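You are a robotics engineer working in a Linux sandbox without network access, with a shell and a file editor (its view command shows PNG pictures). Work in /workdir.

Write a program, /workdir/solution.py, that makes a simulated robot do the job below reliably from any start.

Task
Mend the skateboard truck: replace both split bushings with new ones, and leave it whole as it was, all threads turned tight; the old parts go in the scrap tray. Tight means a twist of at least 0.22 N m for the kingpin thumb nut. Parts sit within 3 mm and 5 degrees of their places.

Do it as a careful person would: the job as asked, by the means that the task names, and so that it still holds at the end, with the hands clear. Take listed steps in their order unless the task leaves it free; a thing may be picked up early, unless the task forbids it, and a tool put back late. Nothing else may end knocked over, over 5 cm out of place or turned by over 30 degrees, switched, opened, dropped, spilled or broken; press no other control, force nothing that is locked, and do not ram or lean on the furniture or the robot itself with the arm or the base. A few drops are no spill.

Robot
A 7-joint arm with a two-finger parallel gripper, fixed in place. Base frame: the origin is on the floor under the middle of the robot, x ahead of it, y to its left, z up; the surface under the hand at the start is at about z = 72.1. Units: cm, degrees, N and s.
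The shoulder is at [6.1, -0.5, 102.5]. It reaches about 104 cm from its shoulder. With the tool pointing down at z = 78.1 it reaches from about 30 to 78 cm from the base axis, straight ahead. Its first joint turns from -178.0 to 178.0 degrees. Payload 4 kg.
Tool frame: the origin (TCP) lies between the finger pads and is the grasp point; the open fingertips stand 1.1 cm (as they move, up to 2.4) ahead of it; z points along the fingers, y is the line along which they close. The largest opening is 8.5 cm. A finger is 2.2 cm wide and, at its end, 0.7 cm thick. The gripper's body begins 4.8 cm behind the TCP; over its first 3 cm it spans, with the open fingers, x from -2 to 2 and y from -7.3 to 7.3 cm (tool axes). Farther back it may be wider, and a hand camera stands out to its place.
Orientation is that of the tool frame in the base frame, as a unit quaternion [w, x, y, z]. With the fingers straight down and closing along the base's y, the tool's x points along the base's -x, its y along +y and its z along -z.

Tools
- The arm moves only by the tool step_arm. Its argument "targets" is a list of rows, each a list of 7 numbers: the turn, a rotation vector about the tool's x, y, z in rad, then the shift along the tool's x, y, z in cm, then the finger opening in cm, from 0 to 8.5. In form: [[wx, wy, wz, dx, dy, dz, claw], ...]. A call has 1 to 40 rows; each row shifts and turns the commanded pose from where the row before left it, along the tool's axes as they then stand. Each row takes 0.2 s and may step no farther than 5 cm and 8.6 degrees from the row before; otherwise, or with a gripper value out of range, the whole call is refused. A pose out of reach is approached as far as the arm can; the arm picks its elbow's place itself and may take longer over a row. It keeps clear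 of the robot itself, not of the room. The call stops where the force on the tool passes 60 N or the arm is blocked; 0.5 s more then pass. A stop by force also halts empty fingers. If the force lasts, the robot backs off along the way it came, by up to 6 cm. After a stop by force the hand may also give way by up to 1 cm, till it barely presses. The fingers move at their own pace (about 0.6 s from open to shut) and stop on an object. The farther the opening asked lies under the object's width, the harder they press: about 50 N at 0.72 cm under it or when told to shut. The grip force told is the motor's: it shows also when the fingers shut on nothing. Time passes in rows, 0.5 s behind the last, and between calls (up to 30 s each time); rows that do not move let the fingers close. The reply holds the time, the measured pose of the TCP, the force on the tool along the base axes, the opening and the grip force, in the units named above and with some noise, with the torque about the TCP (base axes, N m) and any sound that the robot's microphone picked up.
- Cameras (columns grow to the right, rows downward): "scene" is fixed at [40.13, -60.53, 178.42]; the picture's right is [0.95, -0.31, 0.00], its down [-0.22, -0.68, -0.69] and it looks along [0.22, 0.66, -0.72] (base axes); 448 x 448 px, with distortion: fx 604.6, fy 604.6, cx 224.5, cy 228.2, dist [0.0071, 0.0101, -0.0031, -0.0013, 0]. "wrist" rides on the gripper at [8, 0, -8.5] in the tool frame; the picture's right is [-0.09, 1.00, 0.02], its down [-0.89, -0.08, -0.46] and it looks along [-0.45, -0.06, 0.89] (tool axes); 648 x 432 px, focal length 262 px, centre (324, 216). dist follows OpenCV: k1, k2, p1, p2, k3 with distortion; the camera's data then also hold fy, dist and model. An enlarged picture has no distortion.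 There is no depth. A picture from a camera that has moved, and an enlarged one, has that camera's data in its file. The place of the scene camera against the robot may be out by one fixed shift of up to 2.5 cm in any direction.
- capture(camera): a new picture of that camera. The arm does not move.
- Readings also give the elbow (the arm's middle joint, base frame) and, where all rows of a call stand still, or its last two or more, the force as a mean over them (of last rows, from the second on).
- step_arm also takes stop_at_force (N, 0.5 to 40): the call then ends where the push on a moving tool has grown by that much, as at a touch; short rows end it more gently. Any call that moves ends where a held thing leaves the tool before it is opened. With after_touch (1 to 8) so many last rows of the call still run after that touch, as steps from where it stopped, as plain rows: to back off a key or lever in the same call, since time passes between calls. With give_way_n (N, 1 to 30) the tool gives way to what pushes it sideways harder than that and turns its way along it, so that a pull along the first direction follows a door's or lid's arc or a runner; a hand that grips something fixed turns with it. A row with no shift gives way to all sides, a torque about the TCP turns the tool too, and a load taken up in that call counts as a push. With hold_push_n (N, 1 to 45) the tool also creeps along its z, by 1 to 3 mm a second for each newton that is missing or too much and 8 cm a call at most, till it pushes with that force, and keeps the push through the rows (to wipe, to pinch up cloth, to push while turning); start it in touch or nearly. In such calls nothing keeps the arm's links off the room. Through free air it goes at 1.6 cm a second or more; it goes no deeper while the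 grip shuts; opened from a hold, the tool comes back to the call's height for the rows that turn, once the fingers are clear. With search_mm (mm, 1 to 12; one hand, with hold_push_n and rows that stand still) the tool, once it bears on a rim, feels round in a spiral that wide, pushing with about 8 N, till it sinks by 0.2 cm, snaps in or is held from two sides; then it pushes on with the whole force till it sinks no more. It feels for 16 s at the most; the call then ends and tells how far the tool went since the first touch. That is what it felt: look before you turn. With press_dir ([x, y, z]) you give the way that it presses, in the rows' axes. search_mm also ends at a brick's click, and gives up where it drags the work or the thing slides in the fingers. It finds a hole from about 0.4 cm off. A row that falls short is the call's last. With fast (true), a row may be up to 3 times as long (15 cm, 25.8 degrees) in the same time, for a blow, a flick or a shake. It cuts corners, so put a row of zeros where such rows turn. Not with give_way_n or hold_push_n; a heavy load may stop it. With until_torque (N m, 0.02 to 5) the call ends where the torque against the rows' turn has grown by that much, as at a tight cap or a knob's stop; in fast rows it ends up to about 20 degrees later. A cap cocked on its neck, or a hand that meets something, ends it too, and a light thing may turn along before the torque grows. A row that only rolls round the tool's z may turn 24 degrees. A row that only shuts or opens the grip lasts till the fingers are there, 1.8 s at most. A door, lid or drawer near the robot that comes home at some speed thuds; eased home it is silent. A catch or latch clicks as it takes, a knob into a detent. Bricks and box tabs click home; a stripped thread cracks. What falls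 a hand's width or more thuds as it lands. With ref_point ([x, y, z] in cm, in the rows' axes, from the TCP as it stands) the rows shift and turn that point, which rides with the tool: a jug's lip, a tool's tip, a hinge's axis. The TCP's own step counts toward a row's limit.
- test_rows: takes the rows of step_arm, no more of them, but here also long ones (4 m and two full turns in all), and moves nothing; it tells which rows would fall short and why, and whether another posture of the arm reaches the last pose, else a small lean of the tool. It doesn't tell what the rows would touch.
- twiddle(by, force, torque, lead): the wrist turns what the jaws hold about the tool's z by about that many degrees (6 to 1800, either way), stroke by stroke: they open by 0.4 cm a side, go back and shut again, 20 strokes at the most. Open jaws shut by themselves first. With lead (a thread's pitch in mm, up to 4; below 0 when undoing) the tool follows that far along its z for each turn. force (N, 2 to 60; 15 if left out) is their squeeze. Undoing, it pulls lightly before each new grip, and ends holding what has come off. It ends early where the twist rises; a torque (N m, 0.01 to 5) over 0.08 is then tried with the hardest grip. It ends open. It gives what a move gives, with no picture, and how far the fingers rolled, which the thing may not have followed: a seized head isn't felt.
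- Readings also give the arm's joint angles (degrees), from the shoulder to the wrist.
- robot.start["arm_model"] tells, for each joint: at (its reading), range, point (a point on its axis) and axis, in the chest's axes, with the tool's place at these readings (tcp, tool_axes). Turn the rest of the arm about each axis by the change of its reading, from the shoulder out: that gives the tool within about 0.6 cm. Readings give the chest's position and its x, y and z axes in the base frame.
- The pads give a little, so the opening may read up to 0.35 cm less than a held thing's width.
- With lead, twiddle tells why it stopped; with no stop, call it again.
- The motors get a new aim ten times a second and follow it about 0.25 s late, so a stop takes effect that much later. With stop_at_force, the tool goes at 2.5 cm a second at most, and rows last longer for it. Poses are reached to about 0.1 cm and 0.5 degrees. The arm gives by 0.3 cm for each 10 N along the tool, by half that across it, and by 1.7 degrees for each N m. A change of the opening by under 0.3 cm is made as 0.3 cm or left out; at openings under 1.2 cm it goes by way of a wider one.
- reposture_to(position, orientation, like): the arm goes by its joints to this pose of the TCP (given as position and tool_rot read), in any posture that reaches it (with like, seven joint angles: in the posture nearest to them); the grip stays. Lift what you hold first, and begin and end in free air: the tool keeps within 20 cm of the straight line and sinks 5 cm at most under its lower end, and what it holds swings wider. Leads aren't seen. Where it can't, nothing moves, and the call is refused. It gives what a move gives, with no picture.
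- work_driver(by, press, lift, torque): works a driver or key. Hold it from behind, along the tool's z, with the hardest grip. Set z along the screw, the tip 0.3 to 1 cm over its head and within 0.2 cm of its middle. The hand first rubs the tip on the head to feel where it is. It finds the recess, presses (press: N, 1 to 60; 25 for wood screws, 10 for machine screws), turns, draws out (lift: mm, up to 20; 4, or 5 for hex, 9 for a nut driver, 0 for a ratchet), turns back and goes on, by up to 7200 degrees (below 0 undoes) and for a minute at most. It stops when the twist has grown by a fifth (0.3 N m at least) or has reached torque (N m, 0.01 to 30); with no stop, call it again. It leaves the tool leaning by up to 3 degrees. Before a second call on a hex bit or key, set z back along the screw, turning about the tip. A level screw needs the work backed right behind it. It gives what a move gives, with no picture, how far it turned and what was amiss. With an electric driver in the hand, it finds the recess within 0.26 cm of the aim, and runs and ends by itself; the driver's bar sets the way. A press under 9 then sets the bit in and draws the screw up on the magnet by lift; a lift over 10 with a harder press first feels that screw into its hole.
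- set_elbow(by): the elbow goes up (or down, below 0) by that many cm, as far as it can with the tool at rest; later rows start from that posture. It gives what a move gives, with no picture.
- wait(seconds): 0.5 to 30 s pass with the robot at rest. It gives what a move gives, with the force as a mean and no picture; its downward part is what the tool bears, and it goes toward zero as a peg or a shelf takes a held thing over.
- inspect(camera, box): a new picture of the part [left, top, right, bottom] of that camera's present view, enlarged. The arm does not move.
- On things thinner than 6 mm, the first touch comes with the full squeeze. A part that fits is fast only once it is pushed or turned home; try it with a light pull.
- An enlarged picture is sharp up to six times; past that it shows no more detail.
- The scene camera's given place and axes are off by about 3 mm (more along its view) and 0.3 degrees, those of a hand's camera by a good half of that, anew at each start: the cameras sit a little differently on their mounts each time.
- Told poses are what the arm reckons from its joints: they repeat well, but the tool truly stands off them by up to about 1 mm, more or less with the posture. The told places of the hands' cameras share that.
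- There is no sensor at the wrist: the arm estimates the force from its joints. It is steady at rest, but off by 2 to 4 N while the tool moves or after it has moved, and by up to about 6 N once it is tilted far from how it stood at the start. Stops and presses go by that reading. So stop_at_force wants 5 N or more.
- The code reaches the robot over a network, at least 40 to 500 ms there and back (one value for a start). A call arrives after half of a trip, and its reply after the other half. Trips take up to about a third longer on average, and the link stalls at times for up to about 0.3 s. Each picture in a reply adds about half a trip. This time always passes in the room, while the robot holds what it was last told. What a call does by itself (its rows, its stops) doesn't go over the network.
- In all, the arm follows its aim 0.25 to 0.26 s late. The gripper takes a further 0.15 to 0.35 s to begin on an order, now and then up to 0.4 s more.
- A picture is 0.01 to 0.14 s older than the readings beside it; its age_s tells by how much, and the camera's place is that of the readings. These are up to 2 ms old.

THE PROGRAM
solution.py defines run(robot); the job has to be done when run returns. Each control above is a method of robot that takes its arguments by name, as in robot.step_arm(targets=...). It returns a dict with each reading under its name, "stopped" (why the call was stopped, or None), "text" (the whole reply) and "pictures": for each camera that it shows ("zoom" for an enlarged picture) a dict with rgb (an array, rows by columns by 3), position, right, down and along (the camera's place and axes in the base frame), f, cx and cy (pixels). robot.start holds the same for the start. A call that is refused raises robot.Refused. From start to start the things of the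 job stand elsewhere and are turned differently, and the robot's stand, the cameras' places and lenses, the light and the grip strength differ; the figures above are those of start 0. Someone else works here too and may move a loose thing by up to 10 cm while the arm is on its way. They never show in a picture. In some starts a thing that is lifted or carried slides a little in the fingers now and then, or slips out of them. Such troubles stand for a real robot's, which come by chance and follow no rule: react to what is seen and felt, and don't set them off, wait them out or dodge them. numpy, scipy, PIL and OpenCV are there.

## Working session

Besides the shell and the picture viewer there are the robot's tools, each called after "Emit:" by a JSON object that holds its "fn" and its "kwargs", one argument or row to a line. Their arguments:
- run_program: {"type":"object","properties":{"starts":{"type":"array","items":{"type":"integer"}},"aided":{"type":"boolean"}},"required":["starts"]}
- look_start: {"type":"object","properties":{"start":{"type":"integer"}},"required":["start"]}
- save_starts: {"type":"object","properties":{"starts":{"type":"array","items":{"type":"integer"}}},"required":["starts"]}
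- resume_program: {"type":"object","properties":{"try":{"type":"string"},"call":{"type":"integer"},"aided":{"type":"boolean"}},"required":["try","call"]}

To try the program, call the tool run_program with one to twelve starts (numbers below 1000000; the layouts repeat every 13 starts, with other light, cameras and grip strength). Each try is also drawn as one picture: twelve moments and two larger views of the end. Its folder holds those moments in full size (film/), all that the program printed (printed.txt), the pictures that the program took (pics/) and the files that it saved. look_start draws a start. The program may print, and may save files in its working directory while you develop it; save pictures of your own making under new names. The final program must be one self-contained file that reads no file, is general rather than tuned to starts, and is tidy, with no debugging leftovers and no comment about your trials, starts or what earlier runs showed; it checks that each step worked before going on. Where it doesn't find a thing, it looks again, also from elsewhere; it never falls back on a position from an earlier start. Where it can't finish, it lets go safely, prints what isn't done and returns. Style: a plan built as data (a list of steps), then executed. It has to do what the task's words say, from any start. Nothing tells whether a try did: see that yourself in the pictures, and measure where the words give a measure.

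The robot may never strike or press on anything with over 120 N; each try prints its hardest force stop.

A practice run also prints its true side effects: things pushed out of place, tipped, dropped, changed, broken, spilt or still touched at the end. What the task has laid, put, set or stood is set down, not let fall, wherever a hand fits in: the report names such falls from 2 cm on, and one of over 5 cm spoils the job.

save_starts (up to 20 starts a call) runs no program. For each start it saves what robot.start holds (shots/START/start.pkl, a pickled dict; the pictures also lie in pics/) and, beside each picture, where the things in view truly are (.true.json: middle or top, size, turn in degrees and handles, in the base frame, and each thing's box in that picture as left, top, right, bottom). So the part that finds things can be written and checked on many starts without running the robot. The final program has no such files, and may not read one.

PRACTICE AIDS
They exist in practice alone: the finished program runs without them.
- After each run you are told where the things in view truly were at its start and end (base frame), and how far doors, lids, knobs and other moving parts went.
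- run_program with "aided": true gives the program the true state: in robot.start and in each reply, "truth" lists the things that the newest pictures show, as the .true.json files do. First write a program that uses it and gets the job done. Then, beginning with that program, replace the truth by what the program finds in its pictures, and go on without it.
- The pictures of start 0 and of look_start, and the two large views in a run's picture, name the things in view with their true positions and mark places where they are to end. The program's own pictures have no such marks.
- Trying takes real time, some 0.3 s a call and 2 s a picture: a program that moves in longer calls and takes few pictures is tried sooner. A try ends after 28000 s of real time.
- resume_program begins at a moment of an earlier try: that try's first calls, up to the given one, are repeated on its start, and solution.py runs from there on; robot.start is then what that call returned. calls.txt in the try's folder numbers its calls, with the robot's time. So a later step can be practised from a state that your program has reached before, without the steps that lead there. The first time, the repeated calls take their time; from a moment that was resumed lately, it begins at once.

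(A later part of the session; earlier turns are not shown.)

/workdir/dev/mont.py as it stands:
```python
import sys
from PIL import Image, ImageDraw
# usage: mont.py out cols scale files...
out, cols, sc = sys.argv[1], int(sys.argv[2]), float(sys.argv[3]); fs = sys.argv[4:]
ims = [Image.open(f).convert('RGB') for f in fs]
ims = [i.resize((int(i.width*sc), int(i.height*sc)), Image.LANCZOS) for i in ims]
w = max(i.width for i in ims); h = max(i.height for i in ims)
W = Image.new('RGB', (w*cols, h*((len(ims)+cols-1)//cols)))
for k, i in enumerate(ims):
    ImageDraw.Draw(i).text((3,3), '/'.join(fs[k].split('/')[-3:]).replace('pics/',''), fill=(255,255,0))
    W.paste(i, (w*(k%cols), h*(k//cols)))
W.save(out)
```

View /tmp/a.png

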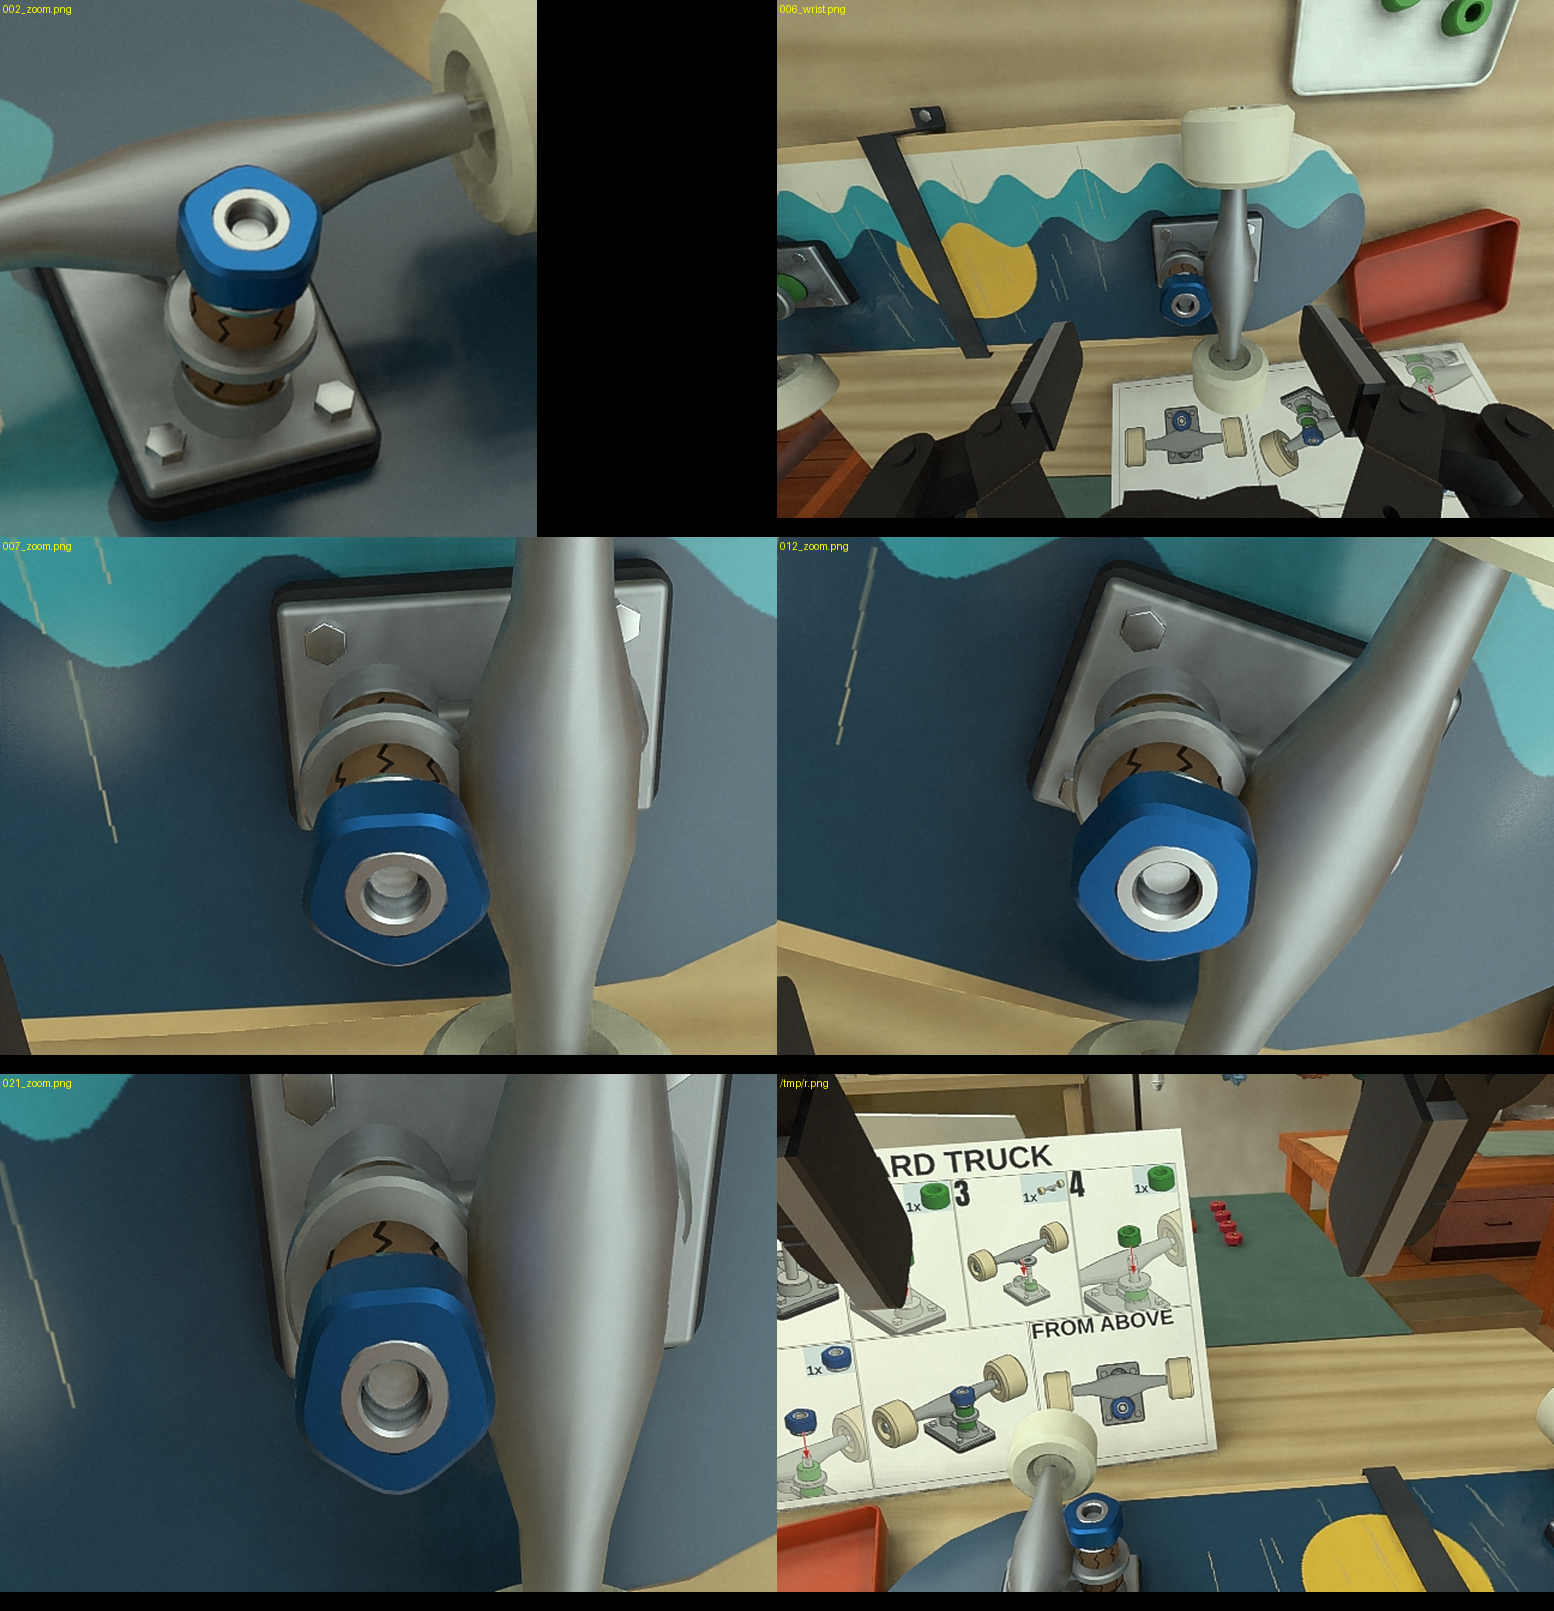

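```bash
cd /workdir; cat > dev/base.py <<'E'
import numpy as np, cv2, pickle
from scipy.spatial.transform import Rotation as Rot
np.set_printoptions(precision=3, suppress=True, linewidth=200)
def rot_of(q): return Rot.from_quat([q[1], q[2], q[3], q[0]]).as_matrix()
def Rz(a): return Rot.from_euler('z', a, degrees=True).as_matrix()
def hd(yaw): return np.array([np.cos(np.radians(yaw)), np.sin(np.radians(yaw)), 0])
def wrap(a): return (a + 180) % 360 - 180
UP = np.array([0,0,1.])
def down(yaw, lean=0.0, roll=0.0):
    R0 = np.diag([-1.0, 1.0, -1.0])
    return Rz(yaw) @ Rot.from_euler('y', -lean, degrees=True).as_matrix() @ Rot.from_euler('x', roll, degrees=True).as_matrix() @ R0
def az(p): return np.degrees(np.arctan2(p[1], p[0]-6))
def split(R):
    z = R[:,2]; ax = np.cross([0,0,-1.], z); s = np.linalg.norm(ax)
    t = ax / s * np.arctan2(s, -z[2]) if s > 1e-9 else np.zeros(3)
    Y = Rot.from_rotvec(-t).as_matrix() @ R
    return np.degrees(np.arctan2(-Y[1,0], -Y[0,0])), t
class Arm:
    def __init__(s, robot):
        s.robot = robot; s.take(robot.start); s.claw = min(8.5, robot.start['finger_gap']); s.n=0; s.log=[]
        if robot.start['finger_force']>5: s.claw=0
    def take(s, r):
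        s.r = r; s.p = np.array(r['position'], float); s.R = rot_of(r['tool_rot']); return r
    def say(s, tag):
        r = s.r
        extra = [l for l in r['text'].split('\n') if l.split(':')[0] not in ('time','position','tool_rot','ft_force','wrist_torque','finger_gap','finger_force','joint angles','elbow','chest position','chest axes','truth','pictures') and not l.startswith('joints allow')]
        y,t = split(s.R)
        print(tag, 't', r['time'], 'p', s.p, 'yaw %.1f'%y, 'tilt', np.degrees(t)[:2].round(2), 'F', r['ft_force'], 'T', r['wrist_torque'], 'gap', r['finger_gap'], r['finger_force'], 'J', np.round(r['joint angles']).astype(int).tolist(), r['stopped'], extra)
    def rows(s, p, R, claw, step=4.0, turn=8.0):
        y0, t0 = split(s.R); y1, t1 = split(R)
        w0 = wrap(y0 - az(s.p) - 180); j = s.r['joint angles'][6]; w0 = j + wrap(w0 - j)
        dy = wrap(y1 - az(p) - 180) - w0 + az(p) - az(s.p)
        n = int(max(1, np.ceil(np.linalg.norm(p - s.p) / step), np.ceil((abs(dy) + np.degrees(np.linalg.norm(t1-t0))) / turn)))
        out = []; Rc = s.R
        for i in range(1, n+1):
            Rn = Rot.from_rotvec(t0 + (t1-t0)*i/n).as_matrix() @ down(y0 + dy*i/n)
            out.append([*Rot.from_matrix(Rc.T @ Rn).as_rotvec(), *(Rc.T @ (p - s.p) / n), claw]); Rc = Rn
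        return [[float(x) for x in r] for r in out]
    def go(s, p, R=None, claw=None, step=4.0, show=True, still=0, **kw):
        p = np.array(p, float); R = s.R if R is None else R
        if claw is not None: s.claw = claw
        rows = s.rows(p, R, s.claw, step) + [[0,0,0,0,0,0,s.claw]]*still
        for i in range(0, len(rows), 40):
            r = s.take(s.robot.step_arm(targets=rows[i:i+40], **kw))
            if r['stopped']: break
        if show: s.say('go err %s %.2f'%(s.p-p, np.degrees(np.linalg.norm(Rot.from_matrix(s.R.T @ R).as_rotvec()))))
        return r
    def grip(s, claw, n=1):
        s.claw = claw
        r = s.take(s.robot.step_arm(targets=[[0,0,0,0,0,0,claw]]*n)); s.say('grip %.2f'%claw)
        return r
    def call(s, name, **kw):
        r = s.take(getattr(s.robot, name)(**kw)); s.say('%s %s'%(name, {k:v for k,v in kw.items() if k!='targets'})); return r
    def cam(s, cam):
        st = s.robot.start if 'pictures' in s.robot.start and cam in s.robot.start['pictures'] else None
        if not hasattr(s, 'c'+cam):
            st = st or s.robot.capture(camera=cam)
            setattr(s, 'c'+cam, (st['pictures'][cam], np.array(st['position']), rot_of(st['tool_rot'])))
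        pic, p, R = getattr(s, 'c'+cam)
        if cam == 'scene': return pic
        M = s.R @ R.T
        return dict(pic, position=s.p + M @ (pic['position']-p), right=M@pic['right'], down=M@pic['down'], along=M@pic['along'])
    def zoom(s, P, half, cam='wrist', name=None):
        pic = s.cam(cam)
        d = np.array(P) - pic['position']; z = d @ pic['along']
        u = pic['cx'] + pic['f'] * (d @ pic['right']) / z; v = pic['cy'] + pic['f'] * (d @ pic['down']) / z
        h = pic['f'] * half / z
        H,W = pic['rgb'].shape[:2]
        box = [int(max(0,u-h)), int(max(0,v-h)), int(min(W,u+h)), int(min(H,v+h))]
        try: r = s.robot.inspect(camera=cam, box=box)
        except s.robot.Refused as e:
            print('refused', box, e); return None
        s.keep(r, 'zoom', name); return r
    def snap(s, cam='wrist', name=None):
        r = s.robot.capture(camera=cam); s.keep(r, cam, name); return r
    def keep(s, r, key, name):
        s.n += 1
        name = name or 'z%02d'%s.n
        pickle.dump(dict(pic=r['pictures'][key], p=r['position'], q=r['tool_rot'], gap=r['finger_gap'], truth=r.get('truth')), open(name+'.pkl','wb'))
        cv2.imwrite(name+'.png', r['pictures'][key]['rgb'][...,::-1])
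def find(r, name):
    return [t for t in r.get('truth') or [] if name in t['name']]
def tell(r, *names):
    for n in names:
        for t in find(r, n): print('   ', t)
E
cat dev/base.py - > solution.py <<'E'

def run(robot):
    a = Arm(robot)
    nut = np.array(find(robot.start, 'nut')[0]['centre']); yaw = find(robot.start, 'hanger')[0]['yaw'] + 180
    for y in (yaw+180, yaw+90, yaw):
        a.go(nut + 6*UP, down(y), still=3)
        a.go(nut + 6*UP, down(y), still=3)
        a.zoom(nut+UP, 2.2)
    a.snap()
    a.go(nut + 3*UP - 6*hd(yaw), down(yaw, 35), still=3)
    a.zoom(nut-2*UP, 4)
    a.go(nut + 6*UP, down(yaw), claw=4.5, still=3)
    a.go(nut + 2.2*UP, down(yaw), still=3, stop_at_force=8)
    a.go(nut + 2.2*UP, down(yaw), still=3)
    a.zoom(nut+UP, 2.5)
    a.grip(2.8, 3)
    a.zoom(nut+UP, 2.5)
    a.zoom(nut, 6, 'scene')
    a.call('twiddle', by=-360, lead=-2.0, force=40)
    tell(a.zoom(nut+UP, 2.5), 'nut', 'split')
    a.call('twiddle', by=-1800, lead=-2.0, force=20)
    tell(a.zoom(nut+UP, 2.5), 'nut', 'split')
    a.zoom(nut, 6, 'scene')
E
```

```text
(no output)
```

Emit:
{"fn": "run_program", "kwargs": {
  "starts": [0],
  "aided": true
}}

```text
start 0: the program crashed; ended at 6 s after 3 calls; force stops 0; side effects: none; picture: runs/004_start0/film.png
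truly, at the start (base frame, cm): barrel bushing middle [58.9, 24.2, 73.2], turned 16.0 degrees; wheeled truck hanger middle [73.2, 5.1, 82.7], turned -91.0 degrees; barrel bushing middle [57.0, 19.6, 73.2], turned -124.0 degrees; kingpin thumb nut middle [73.1, 2.9, 84.7], turned -91.0 degrees; split bushing middle [73.1, 2.9, 83.1], turned -91.0 degrees; scrap tray inside top [80.8, 26.8, 72.5], turned -75.0 degrees; spares tray middle [58.2, 20.1, 72.7], turned -93.0 degrees
truly, at the end (base frame, cm): barrel bushing middle [58.9, 24.2, 73.2], turned 16.0 degrees; wheeled truck hanger middle [73.2, 5.1, 82.7], turned -91.0 degrees; barrel bushing middle [57.0, 19.6, 73.2], turned -124.0 degrees; kingpin thumb nut middle [73.1, 2.9, 84.7], turned -91.0 degrees; split bushing middle [73.1, 2.9, 83.1], turned -91.0 degrees; spares tray middle [58.2, 20.1, 72.7], turned -93.0 degrees; scrap tray middle [80.8, 26.8, 73.6], turned -75.0 degrees; truck leaflet middle [101.9, 14.5, 85.4], turned -85.0 degrees
go err [-0.06  0.08 -0.03] 0.12 t 3.7 p [73.04  2.98 90.67] yaw -91.0 tilt [-0.08  0.08] F [1.6, 1.1, -0.1] T [-0.13, 0.34, 0.05] gap 8.51 0.1 J [2, 58, 0, 37, 0, 85, 87] None ['mean force: [1.71, 0.93, -0.35]']
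go err [ 0.03  0.02 -0.01] 0.22 t 5.3 p [73.13  2.92 90.69] yaw -90.8 tilt [-0.08  0.08] F [1.4, 1.6, -0.1] T [-0.2, 0.37, 0.11] gap 8.51 0.1 J [2, 59, 0, 36, 0, 85, 87] None ['mean force: [1.4, 1.54, -0.07]']
Traceback (most recent call last):
  File "solution.py", line 93, in run
    a.zoom(nut+UP, 2.2)
    ~~~~~~^^^^^^^^^^^^^
  File "solution.py", line 73, in zoom
    s.keep(r, 'zoom', name); return r
    ~~~~~~^^^^^^^^^^^^^^^^^
  File "solution.py", line 79, in keep
    pickle.dump(dict(pic=r['pictures'][key], p=r['position'], q=r['tool_rot'], gap=r['finger_gap'], truth=r.get('truth')), open(name+'.pkl','wb'))
                                               ~^^^^^^^^^^^^
KeyError: 'position'
```

```bash
cd /workdir; sed -i "s/p=r\['position'\], q=r\['tool_rot'\], gap=r\['finger_gap'\]/p=s.r['position'], q=s.r['tool_rot'], gap=s.r['finger_gap'], keys=list(r), text=r['text']/" dev/base.py solution.py
```

```text
(no output)
```

Emit:
{"fn": "run_program", "kwargs": {
  "starts": [0],
  "aided": true
}}

```text
start 0: the program ran to its end; ended at 137 s after 24 calls; force stops 0; side effects: none; picture: runs/005_start0/film.png
truly, at the start (base frame, cm): barrel bushing middle [58.9, 24.2, 73.2], turned 16.0 degrees; wheeled truck hanger middle [73.2, 5.1, 82.7], turned -91.0 degrees; barrel bushing middle [57.0, 19.6, 73.2], turned -124.0 degrees; kingpin thumb nut middle [73.1, 2.9, 84.7], turned -91.0 degrees; split bushing middle [73.1, 2.9, 83.1], turned -91.0 degrees; scrap tray inside top [80.8, 26.8, 72.5], turned -75.0 degrees; spares tray middle [58.2, 20.1, 72.7], turned -93.0 degrees
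truly, at the end (base frame, cm): barrel bushing middle [58.9, 24.2, 73.2], turned 16.0 degrees; wheeled truck hanger middle [73.2, 5.1, 82.7], turned -91.0 degrees; barrel bushing middle [57.0, 19.6, 73.2], turned -124.0 degrees; kingpin thumb nut middle [73.1, 2.9, 85.2], turned -11.0 degrees; split bushing middle [73.1, 2.9, 81.1], turned -91.0 degrees; split bushing middle [73.1, 2.9, 83.1], turned -91.0 degrees; scrap tray inside top [80.8, 26.8, 72.5], turned -75.0 degrees; spares tray middle [58.2, 20.1, 72.7], turned -93.0 degrees; scrap tray middle [80.8, 26.8, 73.6], turned -75.0 degrees; truck leaflet middle [101.9, 14.5, 85.4], turned -85.0 degrees
 0.9, -0.5] T [-0.11, 0.45, 0.29] gap 8.51 0.0 J [11, 59, 30, 38, -25, 86, -84] None ['mean force: [0.68, 1.05, -0.51]']
go err [ 0.    0.02 -0.06] 0.31 t 17.4 p [73.1   2.92 90.64] yaw 88.8 tilt [0.16 0.16] F [0.7, 0.8, -0.2] T [-0.05, 0.5, 0.16] gap 8.51 0.1 J [10, 60, 30, 37, -26, 87, -84] None ['mean force: [0.78, 0.81, -0.21]']
go err [ 0.025 -0.061  0.01 ] 0.53 t 20.9 p [73.02 -3.16 87.71] yaw 89.2 tilt [34.54 -0.39] F [2.1, 0.4, -1.1] T [-0.07, 0.56, 0.4] gap 8.51 0.1 J [-14, 68, 13, 32, -44, 94, -68] None ['mean force: [2.15, 0.14, -1.14]']
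go err [0.01 0.01 0.1 ] 0.39 t 23.8 p [73.11  2.91 90.8 ] yaw 88.9 tilt [0.33 0.16] F [-0.5, 0.5, -0.5] T [0.06, 0.23, 0.17] gap 4.52 0.1 J [10, 60, 31, 37, -26, 88, -84] None ['mean force: [-0.71, 0.55, -0.41]']
go err [ 0.02 -0.07  0.01] 0.33 t 26.9 p [73.12  2.83 86.91] yaw 88.8 tilt [-0.24 -0.08] F [0.3, -0.1, -0.2] T [0.26, 0.46, 0.17] gap 4.52 0.0 J [12, 61, 30, 42, -26, 82, -83] None ['mean force: [0.37, -0.03, -0.33]']
go err [-0.01  0.05  0.01] 0.41 t 28.6 p [73.09  2.95 86.91] yaw 89.2 tilt [ 0.32 -0.16] F [0.7, 0.4, -0.6] T [-0.04, 0.51, 0.07] gap 4.52 0.1 J [12, 61, 30, 43, -26, 81, -82] None ['mean force: [0.69, 0.33, -0.71]']
grip 2.80 t 31.4 p [73.13  2.95 86.91] yaw 89.2 tilt [ 0.24 -0.41] F [4.2, -0.2, -0.7] T [-0.04, 0.64, 0.11] gap 3.19 18.7 J [12, 60, 30, 43, -26, 81, -82] None ['mean force: [2.05, 0.16, -0.75]']
twiddle {'by': -360, 'lead': -2.0, 'force': 40} t 61.5 p [73.17  2.86 87.11] yaw -90.6 tilt [0.33 0.48] F [1.2, 0.4, -1.3] T [-0.18, 0.57, 0.17] gap 4.75 0.0 J [0, 60, -7, 39, 5, 81, 85] None ['mean force: [1.18, 0.29, -1.2]', 'fingers rolled: -360.0', 'strokes: 3']
    {'name': 'kingpin thumb nut', 'centre': [73.1, 2.9, 84.9], 'size': [3.2, 3.2, 1.9], 'yaw': -91.0, 'tilt': 0, 'foot_top_z': [83.9, 85.8]}
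    {'name': 'split bushing', 'centre': [73.1, 2.9, 83.1], 'size': [2.4, 2.3, 1.4], 'yaw': -91.0, 'tilt': 0, 'foot_top_z': [82.4, 83.8]}
twiddle {'by': -1800, 'lead': -2.0, 'force': 20} t 136.0 p [73.18  2.9  87.55] yaw -10.3 tilt [-0.19  0.48] F [-0.8, 0.8, -0.1] T [-0.13, 0.36, 0.13] gap 4.75 0.0 J [-4, 62, -24, 38, 22, 83, 159] None ['mean force: [-0.75, 0.76, -0.1]', 'fingers rolled: -800.0', 'strokes: 5']
    {'name': 'kingpin thumb nut', 'centre': [73.1, 2.9, 85.2], 'size': [3.2, 3.2, 1.9], 'yaw': -11.0, 'tilt': 0, 'foot_top_z': [84.3, 86.2]}
    {'name': 'split bushing', 'centre': [73.1, 2.9, 83.1], 'size': [2.4, 2.3, 1.4], 'yaw': -91.0, 'tilt': 0, 'foot_top_z': [82.4, 83.8]}
```

```bash
cd /workdir/runs/005_start0; ls; python3 -c "
import pickle; d=pickle.load(open('z01.pkl','rb')); print(d['keys'], d['text'][:300]); d=pickle.load(open('z04.pkl','rb')); print(d['keys'], d['text'][:300])"; python3 /workdir/dev/mont.py /tmp/a.png 3 0.9 z0[1-9].png z1[01].png; cd /workdir; cat dev/base.py - > solution.py <<'E'

def run(robot):
    a = Arm(robot)
    nut = np.array([73.1,2.9,85.2])
    for i in range(4):
        r = a.call('twiddle', by=-720, lead=-1.5, force=20)
        print(r['text'])
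        tell(a.zoom(nut+UP, 2.5), 'nut', 'split')
        if r['finger_force'] > 3: break
    a.zoom(nut, 6, 'scene')
E
```

```text
calls.txt
film
film.png
pics
printed.txt
solution.py
z01.pkl
z01.png
z02.pkl
z02.png
z03.pkl
z03.png
z04.pkl
z04.png
z05.pkl
z05.png
z06.pkl
z06.png
z07.pkl
z07.png
z08.pkl
z08.png
z09.pkl
z09.png
z10.pkl
z10.png
z11.pkl
z11.png
['stopped', 'text', '5.84 times; it has an f, cx and cy of its own', 'truth', 'pictures'] 5.84 times; it has an f, cx and cy of its own
['stopped', 'text', 'taken', 'truth', 'pictures'] taken
```

View /tmp/a.png

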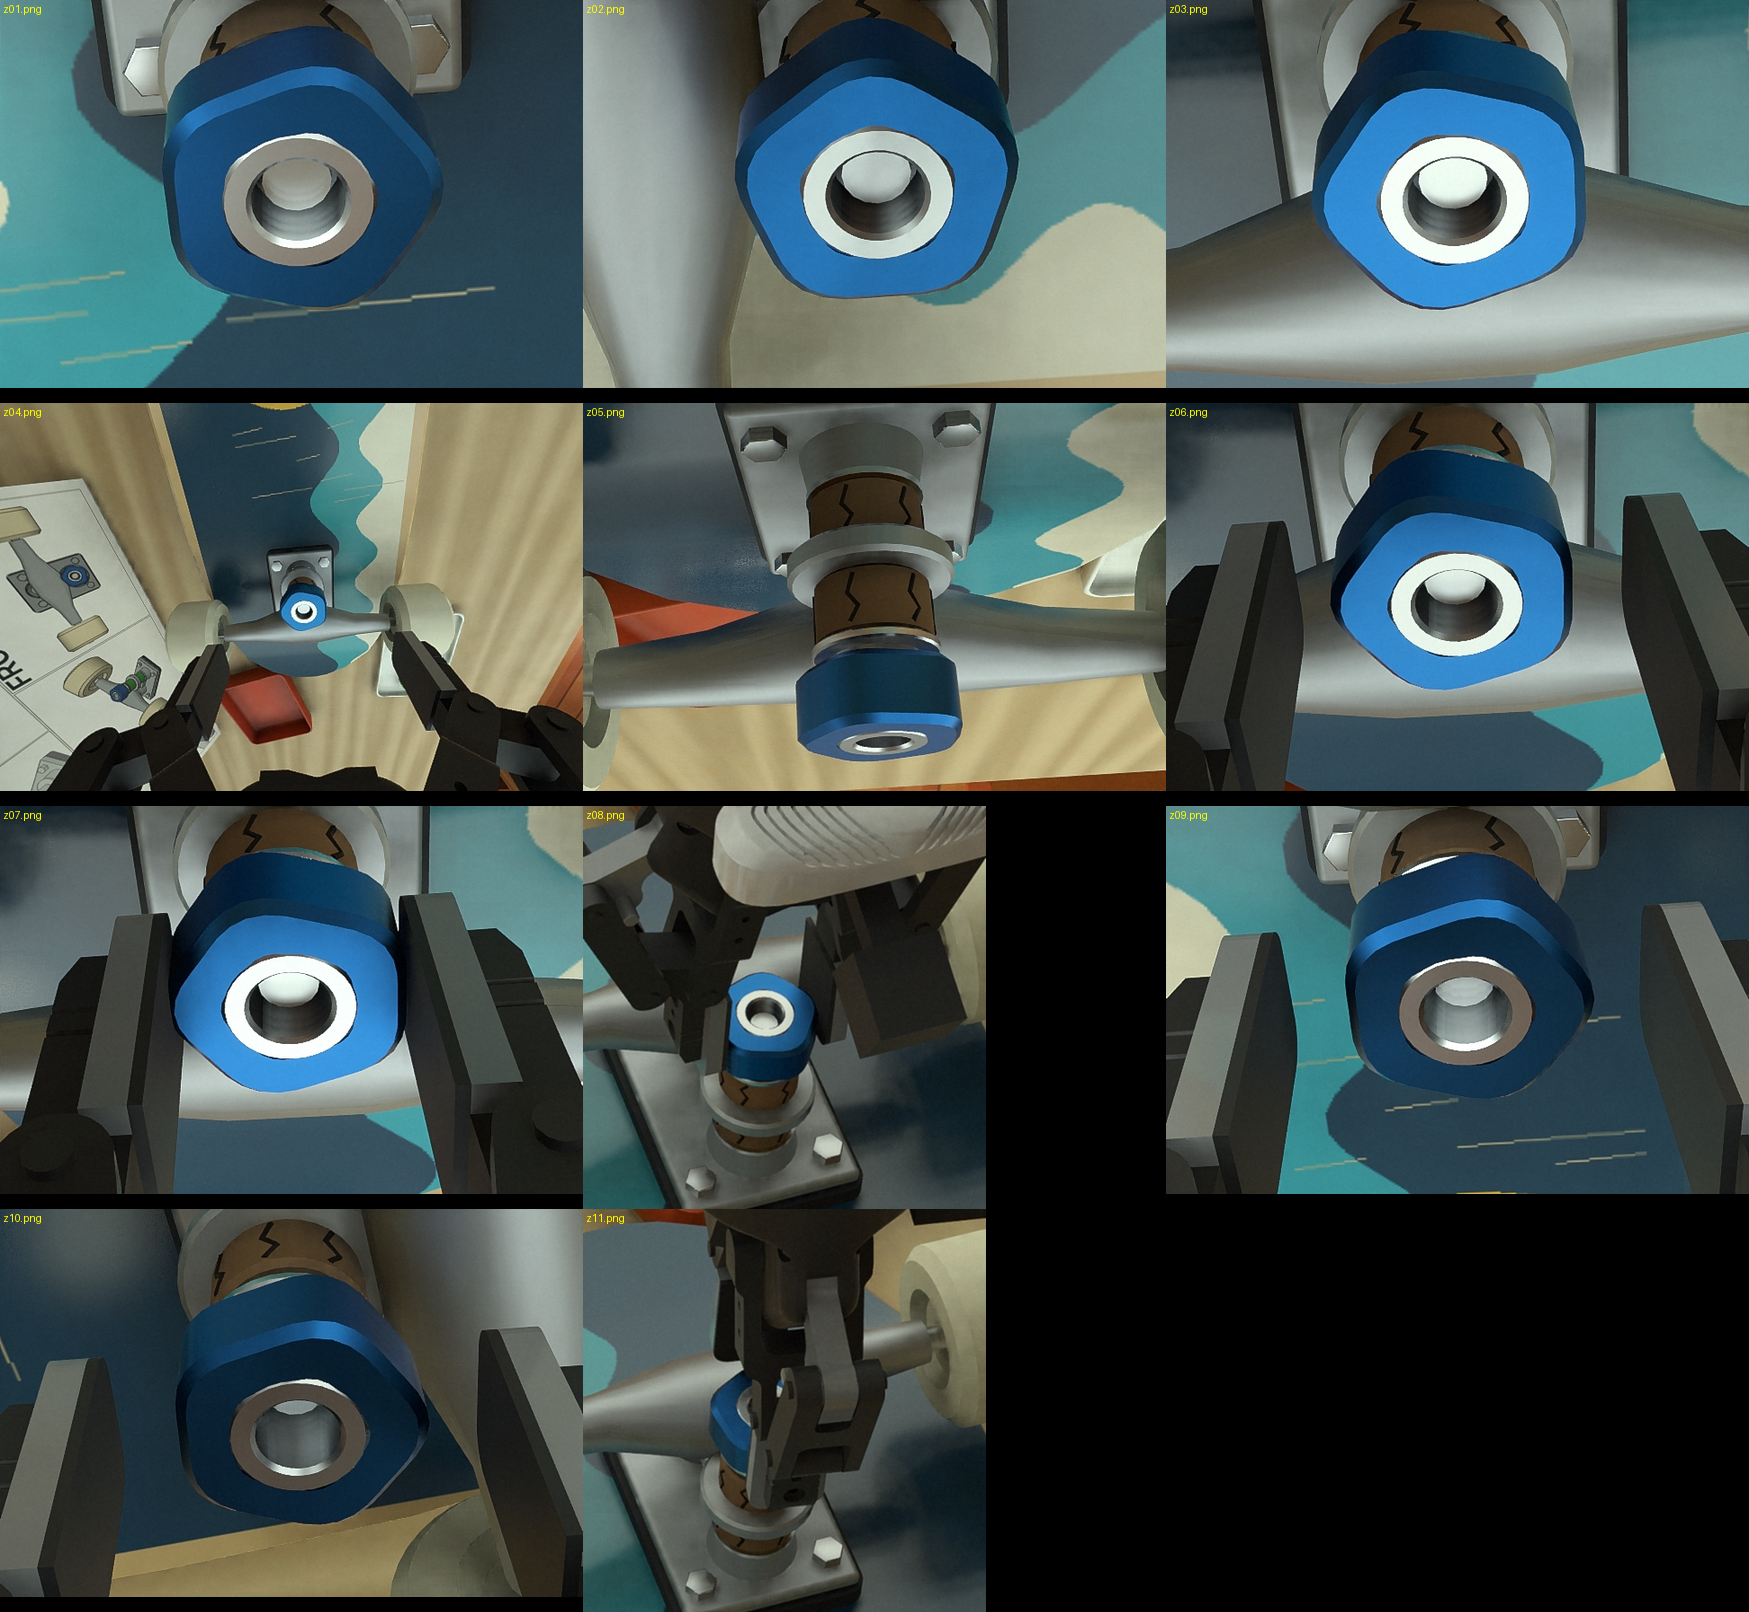

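Emit:
{"fn": "resume_program", "kwargs": {
  "try": "005_start0",
  "call": 22,
  "aided": true
}}

```text
start 0: the program crashed; ended at 208 s after 2 calls; force stops 0; side effects: none; picture: runs/006_start0/film.png
truly, at the start (base frame, cm): barrel bushing middle [58.9, 24.2, 73.2], turned 16.0 degrees; wheeled truck hanger middle [73.2, 5.1, 82.7], turned -91.0 degrees; barrel bushing middle [57.0, 19.6, 73.2], turned -124.0 degrees; kingpin thumb nut middle [73.1, 2.9, 84.7], turned -91.0 degrees; split bushing middle [73.1, 2.9, 83.1], turned -91.0 degrees; scrap tray inside top [80.8, 26.8, 72.5], turned -75.0 degrees; spares tray middle [58.2, 20.1, 72.7], turned -93.0 degrees
truly, at the end (base frame, cm): barrel bushing middle [58.9, 24.2, 73.2], turned 16.0 degrees; wheeled truck hanger middle [73.2, 5.1, 82.7], turned -91.0 degrees; barrel bushing middle [57.0, 19.6, 73.2], turned -124.0 degrees; kingpin thumb nut middle [73.1, 2.9, 85.5], turned -12.0 degrees; split bushing middle [73.1, 2.9, 83.1], turned -91.0 degrees; scrap tray inside top [80.8, 26.8, 72.5], turned -75.0 degrees; spares tray middle [58.2, 20.1, 72.7], turned -93.0 degrees; scrap tray middle [80.8, 26.8, 73.6], turned -75.0 degrees; truck leaflet middle [101.9, 14.5, 85.4], turned -85.0 degrees
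twiddle {'by': -720, 'lead': -1.5, 'force': 20} t 207.1 p [73.21  2.88 87.95] yaw -10.1 tilt [-0.34  0.03] F [1.6, 1.4, 0.9] T [-0.21, 0.59, 0.15] gap 4.75 0.1 J [-5, 62, -25, 39, 22, 83, 159] None ['mean force: [1.43, 1.43, 0.89]', 'fingers rolled: -720.0', 'strokes: 5']
time: 207.1
position: [73.21, 2.88, 87.95]
tool_rot: [0.0, 0.088, 0.996, -0.003]
ft_force: [1.6, 1.4, 0.9]
mean force: [1.43, 1.43, 0.89]
wrist_torque: [-0.21, 0.59, 0.15]
finger_gap: 4.75
finger_force: 0.1
joint angles: [-4.6, 61.7, -25.2, 38.8, 22.5, 82.7, 158.8]
elbow: [42.71, -3.51, 122.69]
chest position: [-0.02, 0.02, 102.49]
chest axes: [[1.0, 0.0, 0.0], [0.0, 1.0, 0.0], [0.0, 0.0, 1.0]]
fingers rolled: -720.0
strokes: 5
Traceback (most recent call last):
  File "solution.py", line 93, in run
    tell(a.zoom(nut+UP, 2.5), 'nut', 'split')
         ~~~~~~^^^^^^^^^^^^^
  File "solution.py", line 64, in zoom
    pic = s.cam(cam)
  File "solution.py", line 58, in cam
    setattr(s, 'c'+cam, (st['pictures'][cam], np.array(st['position']), rot_of(st['tool_rot'])))
                                                       ~~^^^^^^^^^^^^
KeyError: 'position'
```

```bash
cd /workdir; python3 - <<'E'
s=open('dev/base.py').read()
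i=s.index("        st = s.robot.start if"); j=s.index("        pic, p, R = getattr")
s=s[:i]+"""        if not hasattr(s, 'c'+cam):
            st = s.robot.capture(camera=cam)
            setattr(s, 'c'+cam, (st['pictures'][cam], s.p, s.R))
"""+s[j:]
open('dev/base.py','w').write(s)
E
cat runs/006_start0/calls.txt | tail -4; cat dev/base.py - > solution.py <<'E'

def run(robot):
    a = Arm(robot)
    nut = np.array([73.1,2.9,85.5])
    for i in range(4):
        r = a.call('twiddle', by=-720, lead=-1.5, force=20)
        tell(a.zoom(nut+UP, 2.5), 'nut', 'split')
        if r['finger_force'] > 3: break
    print(r['text'])
    a.zoom(nut, 6, 'scene')
E
```

```text
21 61.8 s inspect
22 136.0 s twiddle
23 207.1 s twiddle
24 207.4 s capture
```

Emit:
{"fn": "resume_program", "kwargs": {
  "try": "005_start0",
  "call": 22,
  "aided": true
}}

```text
start 0: the program ran to its end; ended at 246 s after 7 calls; force stops 0; side effects: truck nut is still touched; picture: runs/007_start0/film.png
truly, at the start (base frame, cm): barrel bushing middle [58.9, 24.2, 73.2], turned 16.0 degrees; wheeled truck hanger middle [73.2, 5.1, 82.7], turned -91.0 degrees; barrel bushing middle [57.0, 19.6, 73.2], turned -124.0 degrees; kingpin thumb nut middle [73.1, 2.9, 84.7], turned -91.0 degrees; split bushing middle [73.1, 2.9, 83.1], turned -91.0 degrees; scrap tray inside top [80.8, 26.8, 72.5], turned -75.0 degrees; spares tray middle [58.2, 20.1, 72.7], turned -93.0 degrees
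truly, at the end (base frame, cm): barrel bushing middle [58.9, 24.2, 73.2], turned 16.0 degrees; wheeled truck hanger middle [73.2, 5.1, 82.7], turned -91.0 degrees; barrel bushing middle [57.0, 19.6, 73.2], turned -124.0 degrees; kingpin thumb nut middle [73.1, 2.9, 86.1], turned -13.0 degrees; split bushing middle [73.1, 2.9, 81.1], turned -91.0 degrees; split bushing middle [73.1, 2.9, 83.1], turned -91.0 degrees; scrap tray inside top [80.8, 26.8, 72.5], turned -75.0 degrees; spares tray middle [58.2, 20.1, 72.7], turned -93.0 degrees; scrap tray middle [80.8, 26.8, 73.6], turned -75.0 degrees; truck leaflet middle [101.9, 14.5, 85.4], turned -85.0 degrees
twiddle {'by': -720, 'lead': -1.5, 'force': 20} t 207.0 p [73.2   2.88 87.98] yaw -10.2 tilt [-0.11  0.01] F [1.5, 1.5, 0.6] T [-0.09, 0.71, 0.09] gap 4.75 0.1 J [-5, 62, -25, 39, 22, 83, 159] None ['mean force: [1.42, 1.47, 0.57]', 'fingers rolled: -720.0', 'strokes: 5']
    {'name': 'kingpin thumb nut', 'centre': [73.1, 2.9, 85.5], 'size': [3.2, 3.2, 1.9], 'yaw': -12.0, 'tilt': 0, 'foot_top_z': [84.6, 86.5]}
    {'name': 'split bushing', 'centre': [73.1, 2.9, 83.1], 'size': [2.4, 2.3, 1.4], 'yaw': -91.0, 'tilt': 0, 'foot_top_z': [82.4, 83.8]}
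twiddle {'by': -720, 'lead': -1.5, 'force': 20} t 244.2 p [73.14  2.92 88.67] yaw -10.3 tilt [-0.02 -0.23] F [-0.2, -1.4, 0.6] T [0.33, 0.26, 0.11] gap 3.19 49.8 J [-5, 61, -26, 39, 23, 83, 158] it has come off its thread and is still held ['fingers rolled: -360.0', 'strokes: 3', 'stopped: it has come off its thread and is still held']
    {'name': 'kingpin thumb nut', 'centre': [73.1, 2.9, 86.1], 'size': [3.2, 3.2, 1.9], 'yaw': -13.0, 'tilt': 0, 'foot_top_z': [85.1, 87.1]}
    {'name': 'split bushing', 'centre': [73.1, 2.9, 83.1], 'size': [2.4, 2.3, 1.4], 'yaw': -91.0, 'tilt': 0, 'foot_top_z': [82.4, 83.8]}
time: 244.2
position: [73.14, 2.92, 88.67]
tool_rot: [0.002, 0.09, 0.996, 0.0]
ft_force: [-0.2, -1.4, 0.6]
wrist_torque: [0.33, 0.26, 0.11]
finger_gap: 3.19
finger_force: 49.8
joint angles: [-4.9, 61.0, -26.0, 39.1, 22.8, 82.9, 158.4]
elbow: [42.49, -3.69, 123.09]
chest position: [-0.02, 0.02, 102.49]
chest axes: [[1.0, 0.0, 0.0], [0.0, 1.0, 0.0], [0.0, 0.0, 1.0]]
fingers rolled: -360.0
strokes: 3
stopped: it has come off its thread and is still held
```

```bash
cd /workdir; cat > dev/ortho.py <<'E'
import json,pickle,numpy as np,cv2
def proj(pic,P):
    d=P-pic['position']; z=d@pic['along']; x=d@pic['right']/z; y=d@pic['down']/z
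    if 'dist' in pic:
        k1,k2,p1,p2,k3=pic['dist']; r=x*x+y*y; g=1+k1*r+k2*r*r+k3*r**3
        x,y=x*g+2*p1*x*y+p2*(r+2*x*x), y*g+p1*(r+2*y*y)+2*p2*x*y
    return np.stack([pic['cx']+pic['f']*x,pic['cy']+pic.get('fy',pic['f'])*y],-1),z
tiles=[]
for i in range(13):
    s=pickle.load(open(f'shots/{i}/start.pkl','rb'))
    T=json.load(open(f'shots/{i}/pics/000_scene.true.json'))['things']
    h=[t for t in T if 'hanger' in t['name']][0]; n=[t for t in T if 'nut' in t['name']][0]
    a=np.radians(h['yaw']+180); ey=np.array([np.cos(a),np.sin(a),0]); ex=np.array([ey[1],-ey[0],0])
    o=np.array(n['centre']); o[2]=h['centre'][2]-10.6
    V,U=np.mgrid[0:320,0:400]
    P=o+((120-V)/4)[...,None]*ex+((220-U)/4)[...,None]*ey
    out=np.zeros((320,400,3),np.uint8)
    for c in ('wrist','scene'):
        pic=s['pictures'][c]; uv,z=proj(pic,P); uv=uv.astype(np.float32)
        im=cv2.remap(pic['rgb'],uv[...,0],uv[...,1],cv2.INTER_LINEAR); m=(im.sum(-1)>0)&(z>0); out[m]=im[m]
    for k in range(0,400,40): out[::4,(k+20)%400]=255
    for k in range(0,320,40): out[k,::4]=255
    r=np.hypot(P[...,0],P[...,1]); out[abs(r-78)<.15]=(255,0,0); out[abs(r-40)<.15]=(255,0,0)
    cv2.putText(out,str(i),(5,20),0,.7,(255,255,0),2)
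    tiles.append(out)
    print(i, s['pictures']['scene'].get('model'), s['pictures']['wrist'].get('model'), 'base',np.round([-o@ex,-o@ey],1), [(t['name'][:6],np.round([(np.array(t.get('centre',t.get('top')))-o)@e for e in (ex,ey)],1).tolist()) for t in T if 'tray' in t['name'] or 'barrel' in t['name']])
tiles+= [tiles[0]*0]*3
cv2.imwrite('/tmp/a.png',np.vstack([np.hstack(tiles[k:k+4]) for k in range(0,16,4)])[...,::-1])
E
python3 dev/ortho.py
```

```text
0 radial None base [-73.   -4.2] [('barrel', [-14.6, 21.0]), ('barrel', [-16.4, 16.4]), ('scrap ', [7.3, 24.0]), ('spares', [-15.2, 16.9])]
1 radial None base [-66.7  -0.9] [('barrel', [-9.7, 32.8]), ('barrel', [-13.5, 27.8]), ('scrap ', [4.7, 30.0]), ('spares', [-11.0, 29.4])]
2 radial None base [-71.4   0.1] [('barrel', [-17.5, 22.1]), ('barrel', [-11.6, 14.3]), ('scrap ', [5.5, 28.3])]
3 radial None base [-69.2  -1.3] [('barrel', [-10.6, 26.5]), ('barrel', [-15.0, 21.8]), ('scrap ', [12.6, 27.5]), ('spares', [-11.1, 24.7])]
4 radial None base [-65.2 -18.1] [('barrel', [-10.7, 25.0]), ('barrel', [-8.2, 20.7]), ('scrap ', [7.5, 23.1])]
5 radial None base [-66.4  -3.7] [('barrel', [-14.3, 23.5]), ('barrel', [-14.9, 14.7]), ('scrap ', [5.8, 26.6]), ('spares', [-14.3, 20.2])]
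6 radial None base [-71.4   0.7] [('barrel', [-9.6, 20.0]), ('barrel', [-8.3, 15.1]), ('scrap ', [8.7, 26.4])]
7 radial None base [-64.    8.6] [('barrel', [-11.9, 32.8]), ('barrel', [-10.6, 25.8]), ('scrap ', [7.5, 23.9])]
8 radial None base [-65.4  -8. ] [('barrel', [-4.9, 34.1]), ('barrel', [-7.8, 28.4]), ('scrap ', [6.2, 25.4])]
9 radial None base [-73.4 -12.9] [('barrel', [-12.7, 25.9]), ('barrel', [-11.3, 19.1]), ('scrap ', [7.6, 31.3])]
10 radial None base [-72.7  -1.1] [('barrel', [-11.4, 26.4]), ('barrel', [-15.9, 19.3]), ('scrap ', [7.5, 24.6]), ('spares', [-12.4, 21.6])]
11 radial None base [-64.5  15.7] [('barrel', [-5.0, 29.1]), ('barrel', [-0.4, 25.9]), ('scrap ', [13.8, 27.1])]
12 radial None base [-71.2  -4.6] [('barrel', [-14.4, 22.2]), ('barrel', [-12.5, 15.7]), ('scrap ', [8.2, 25.8])]
```

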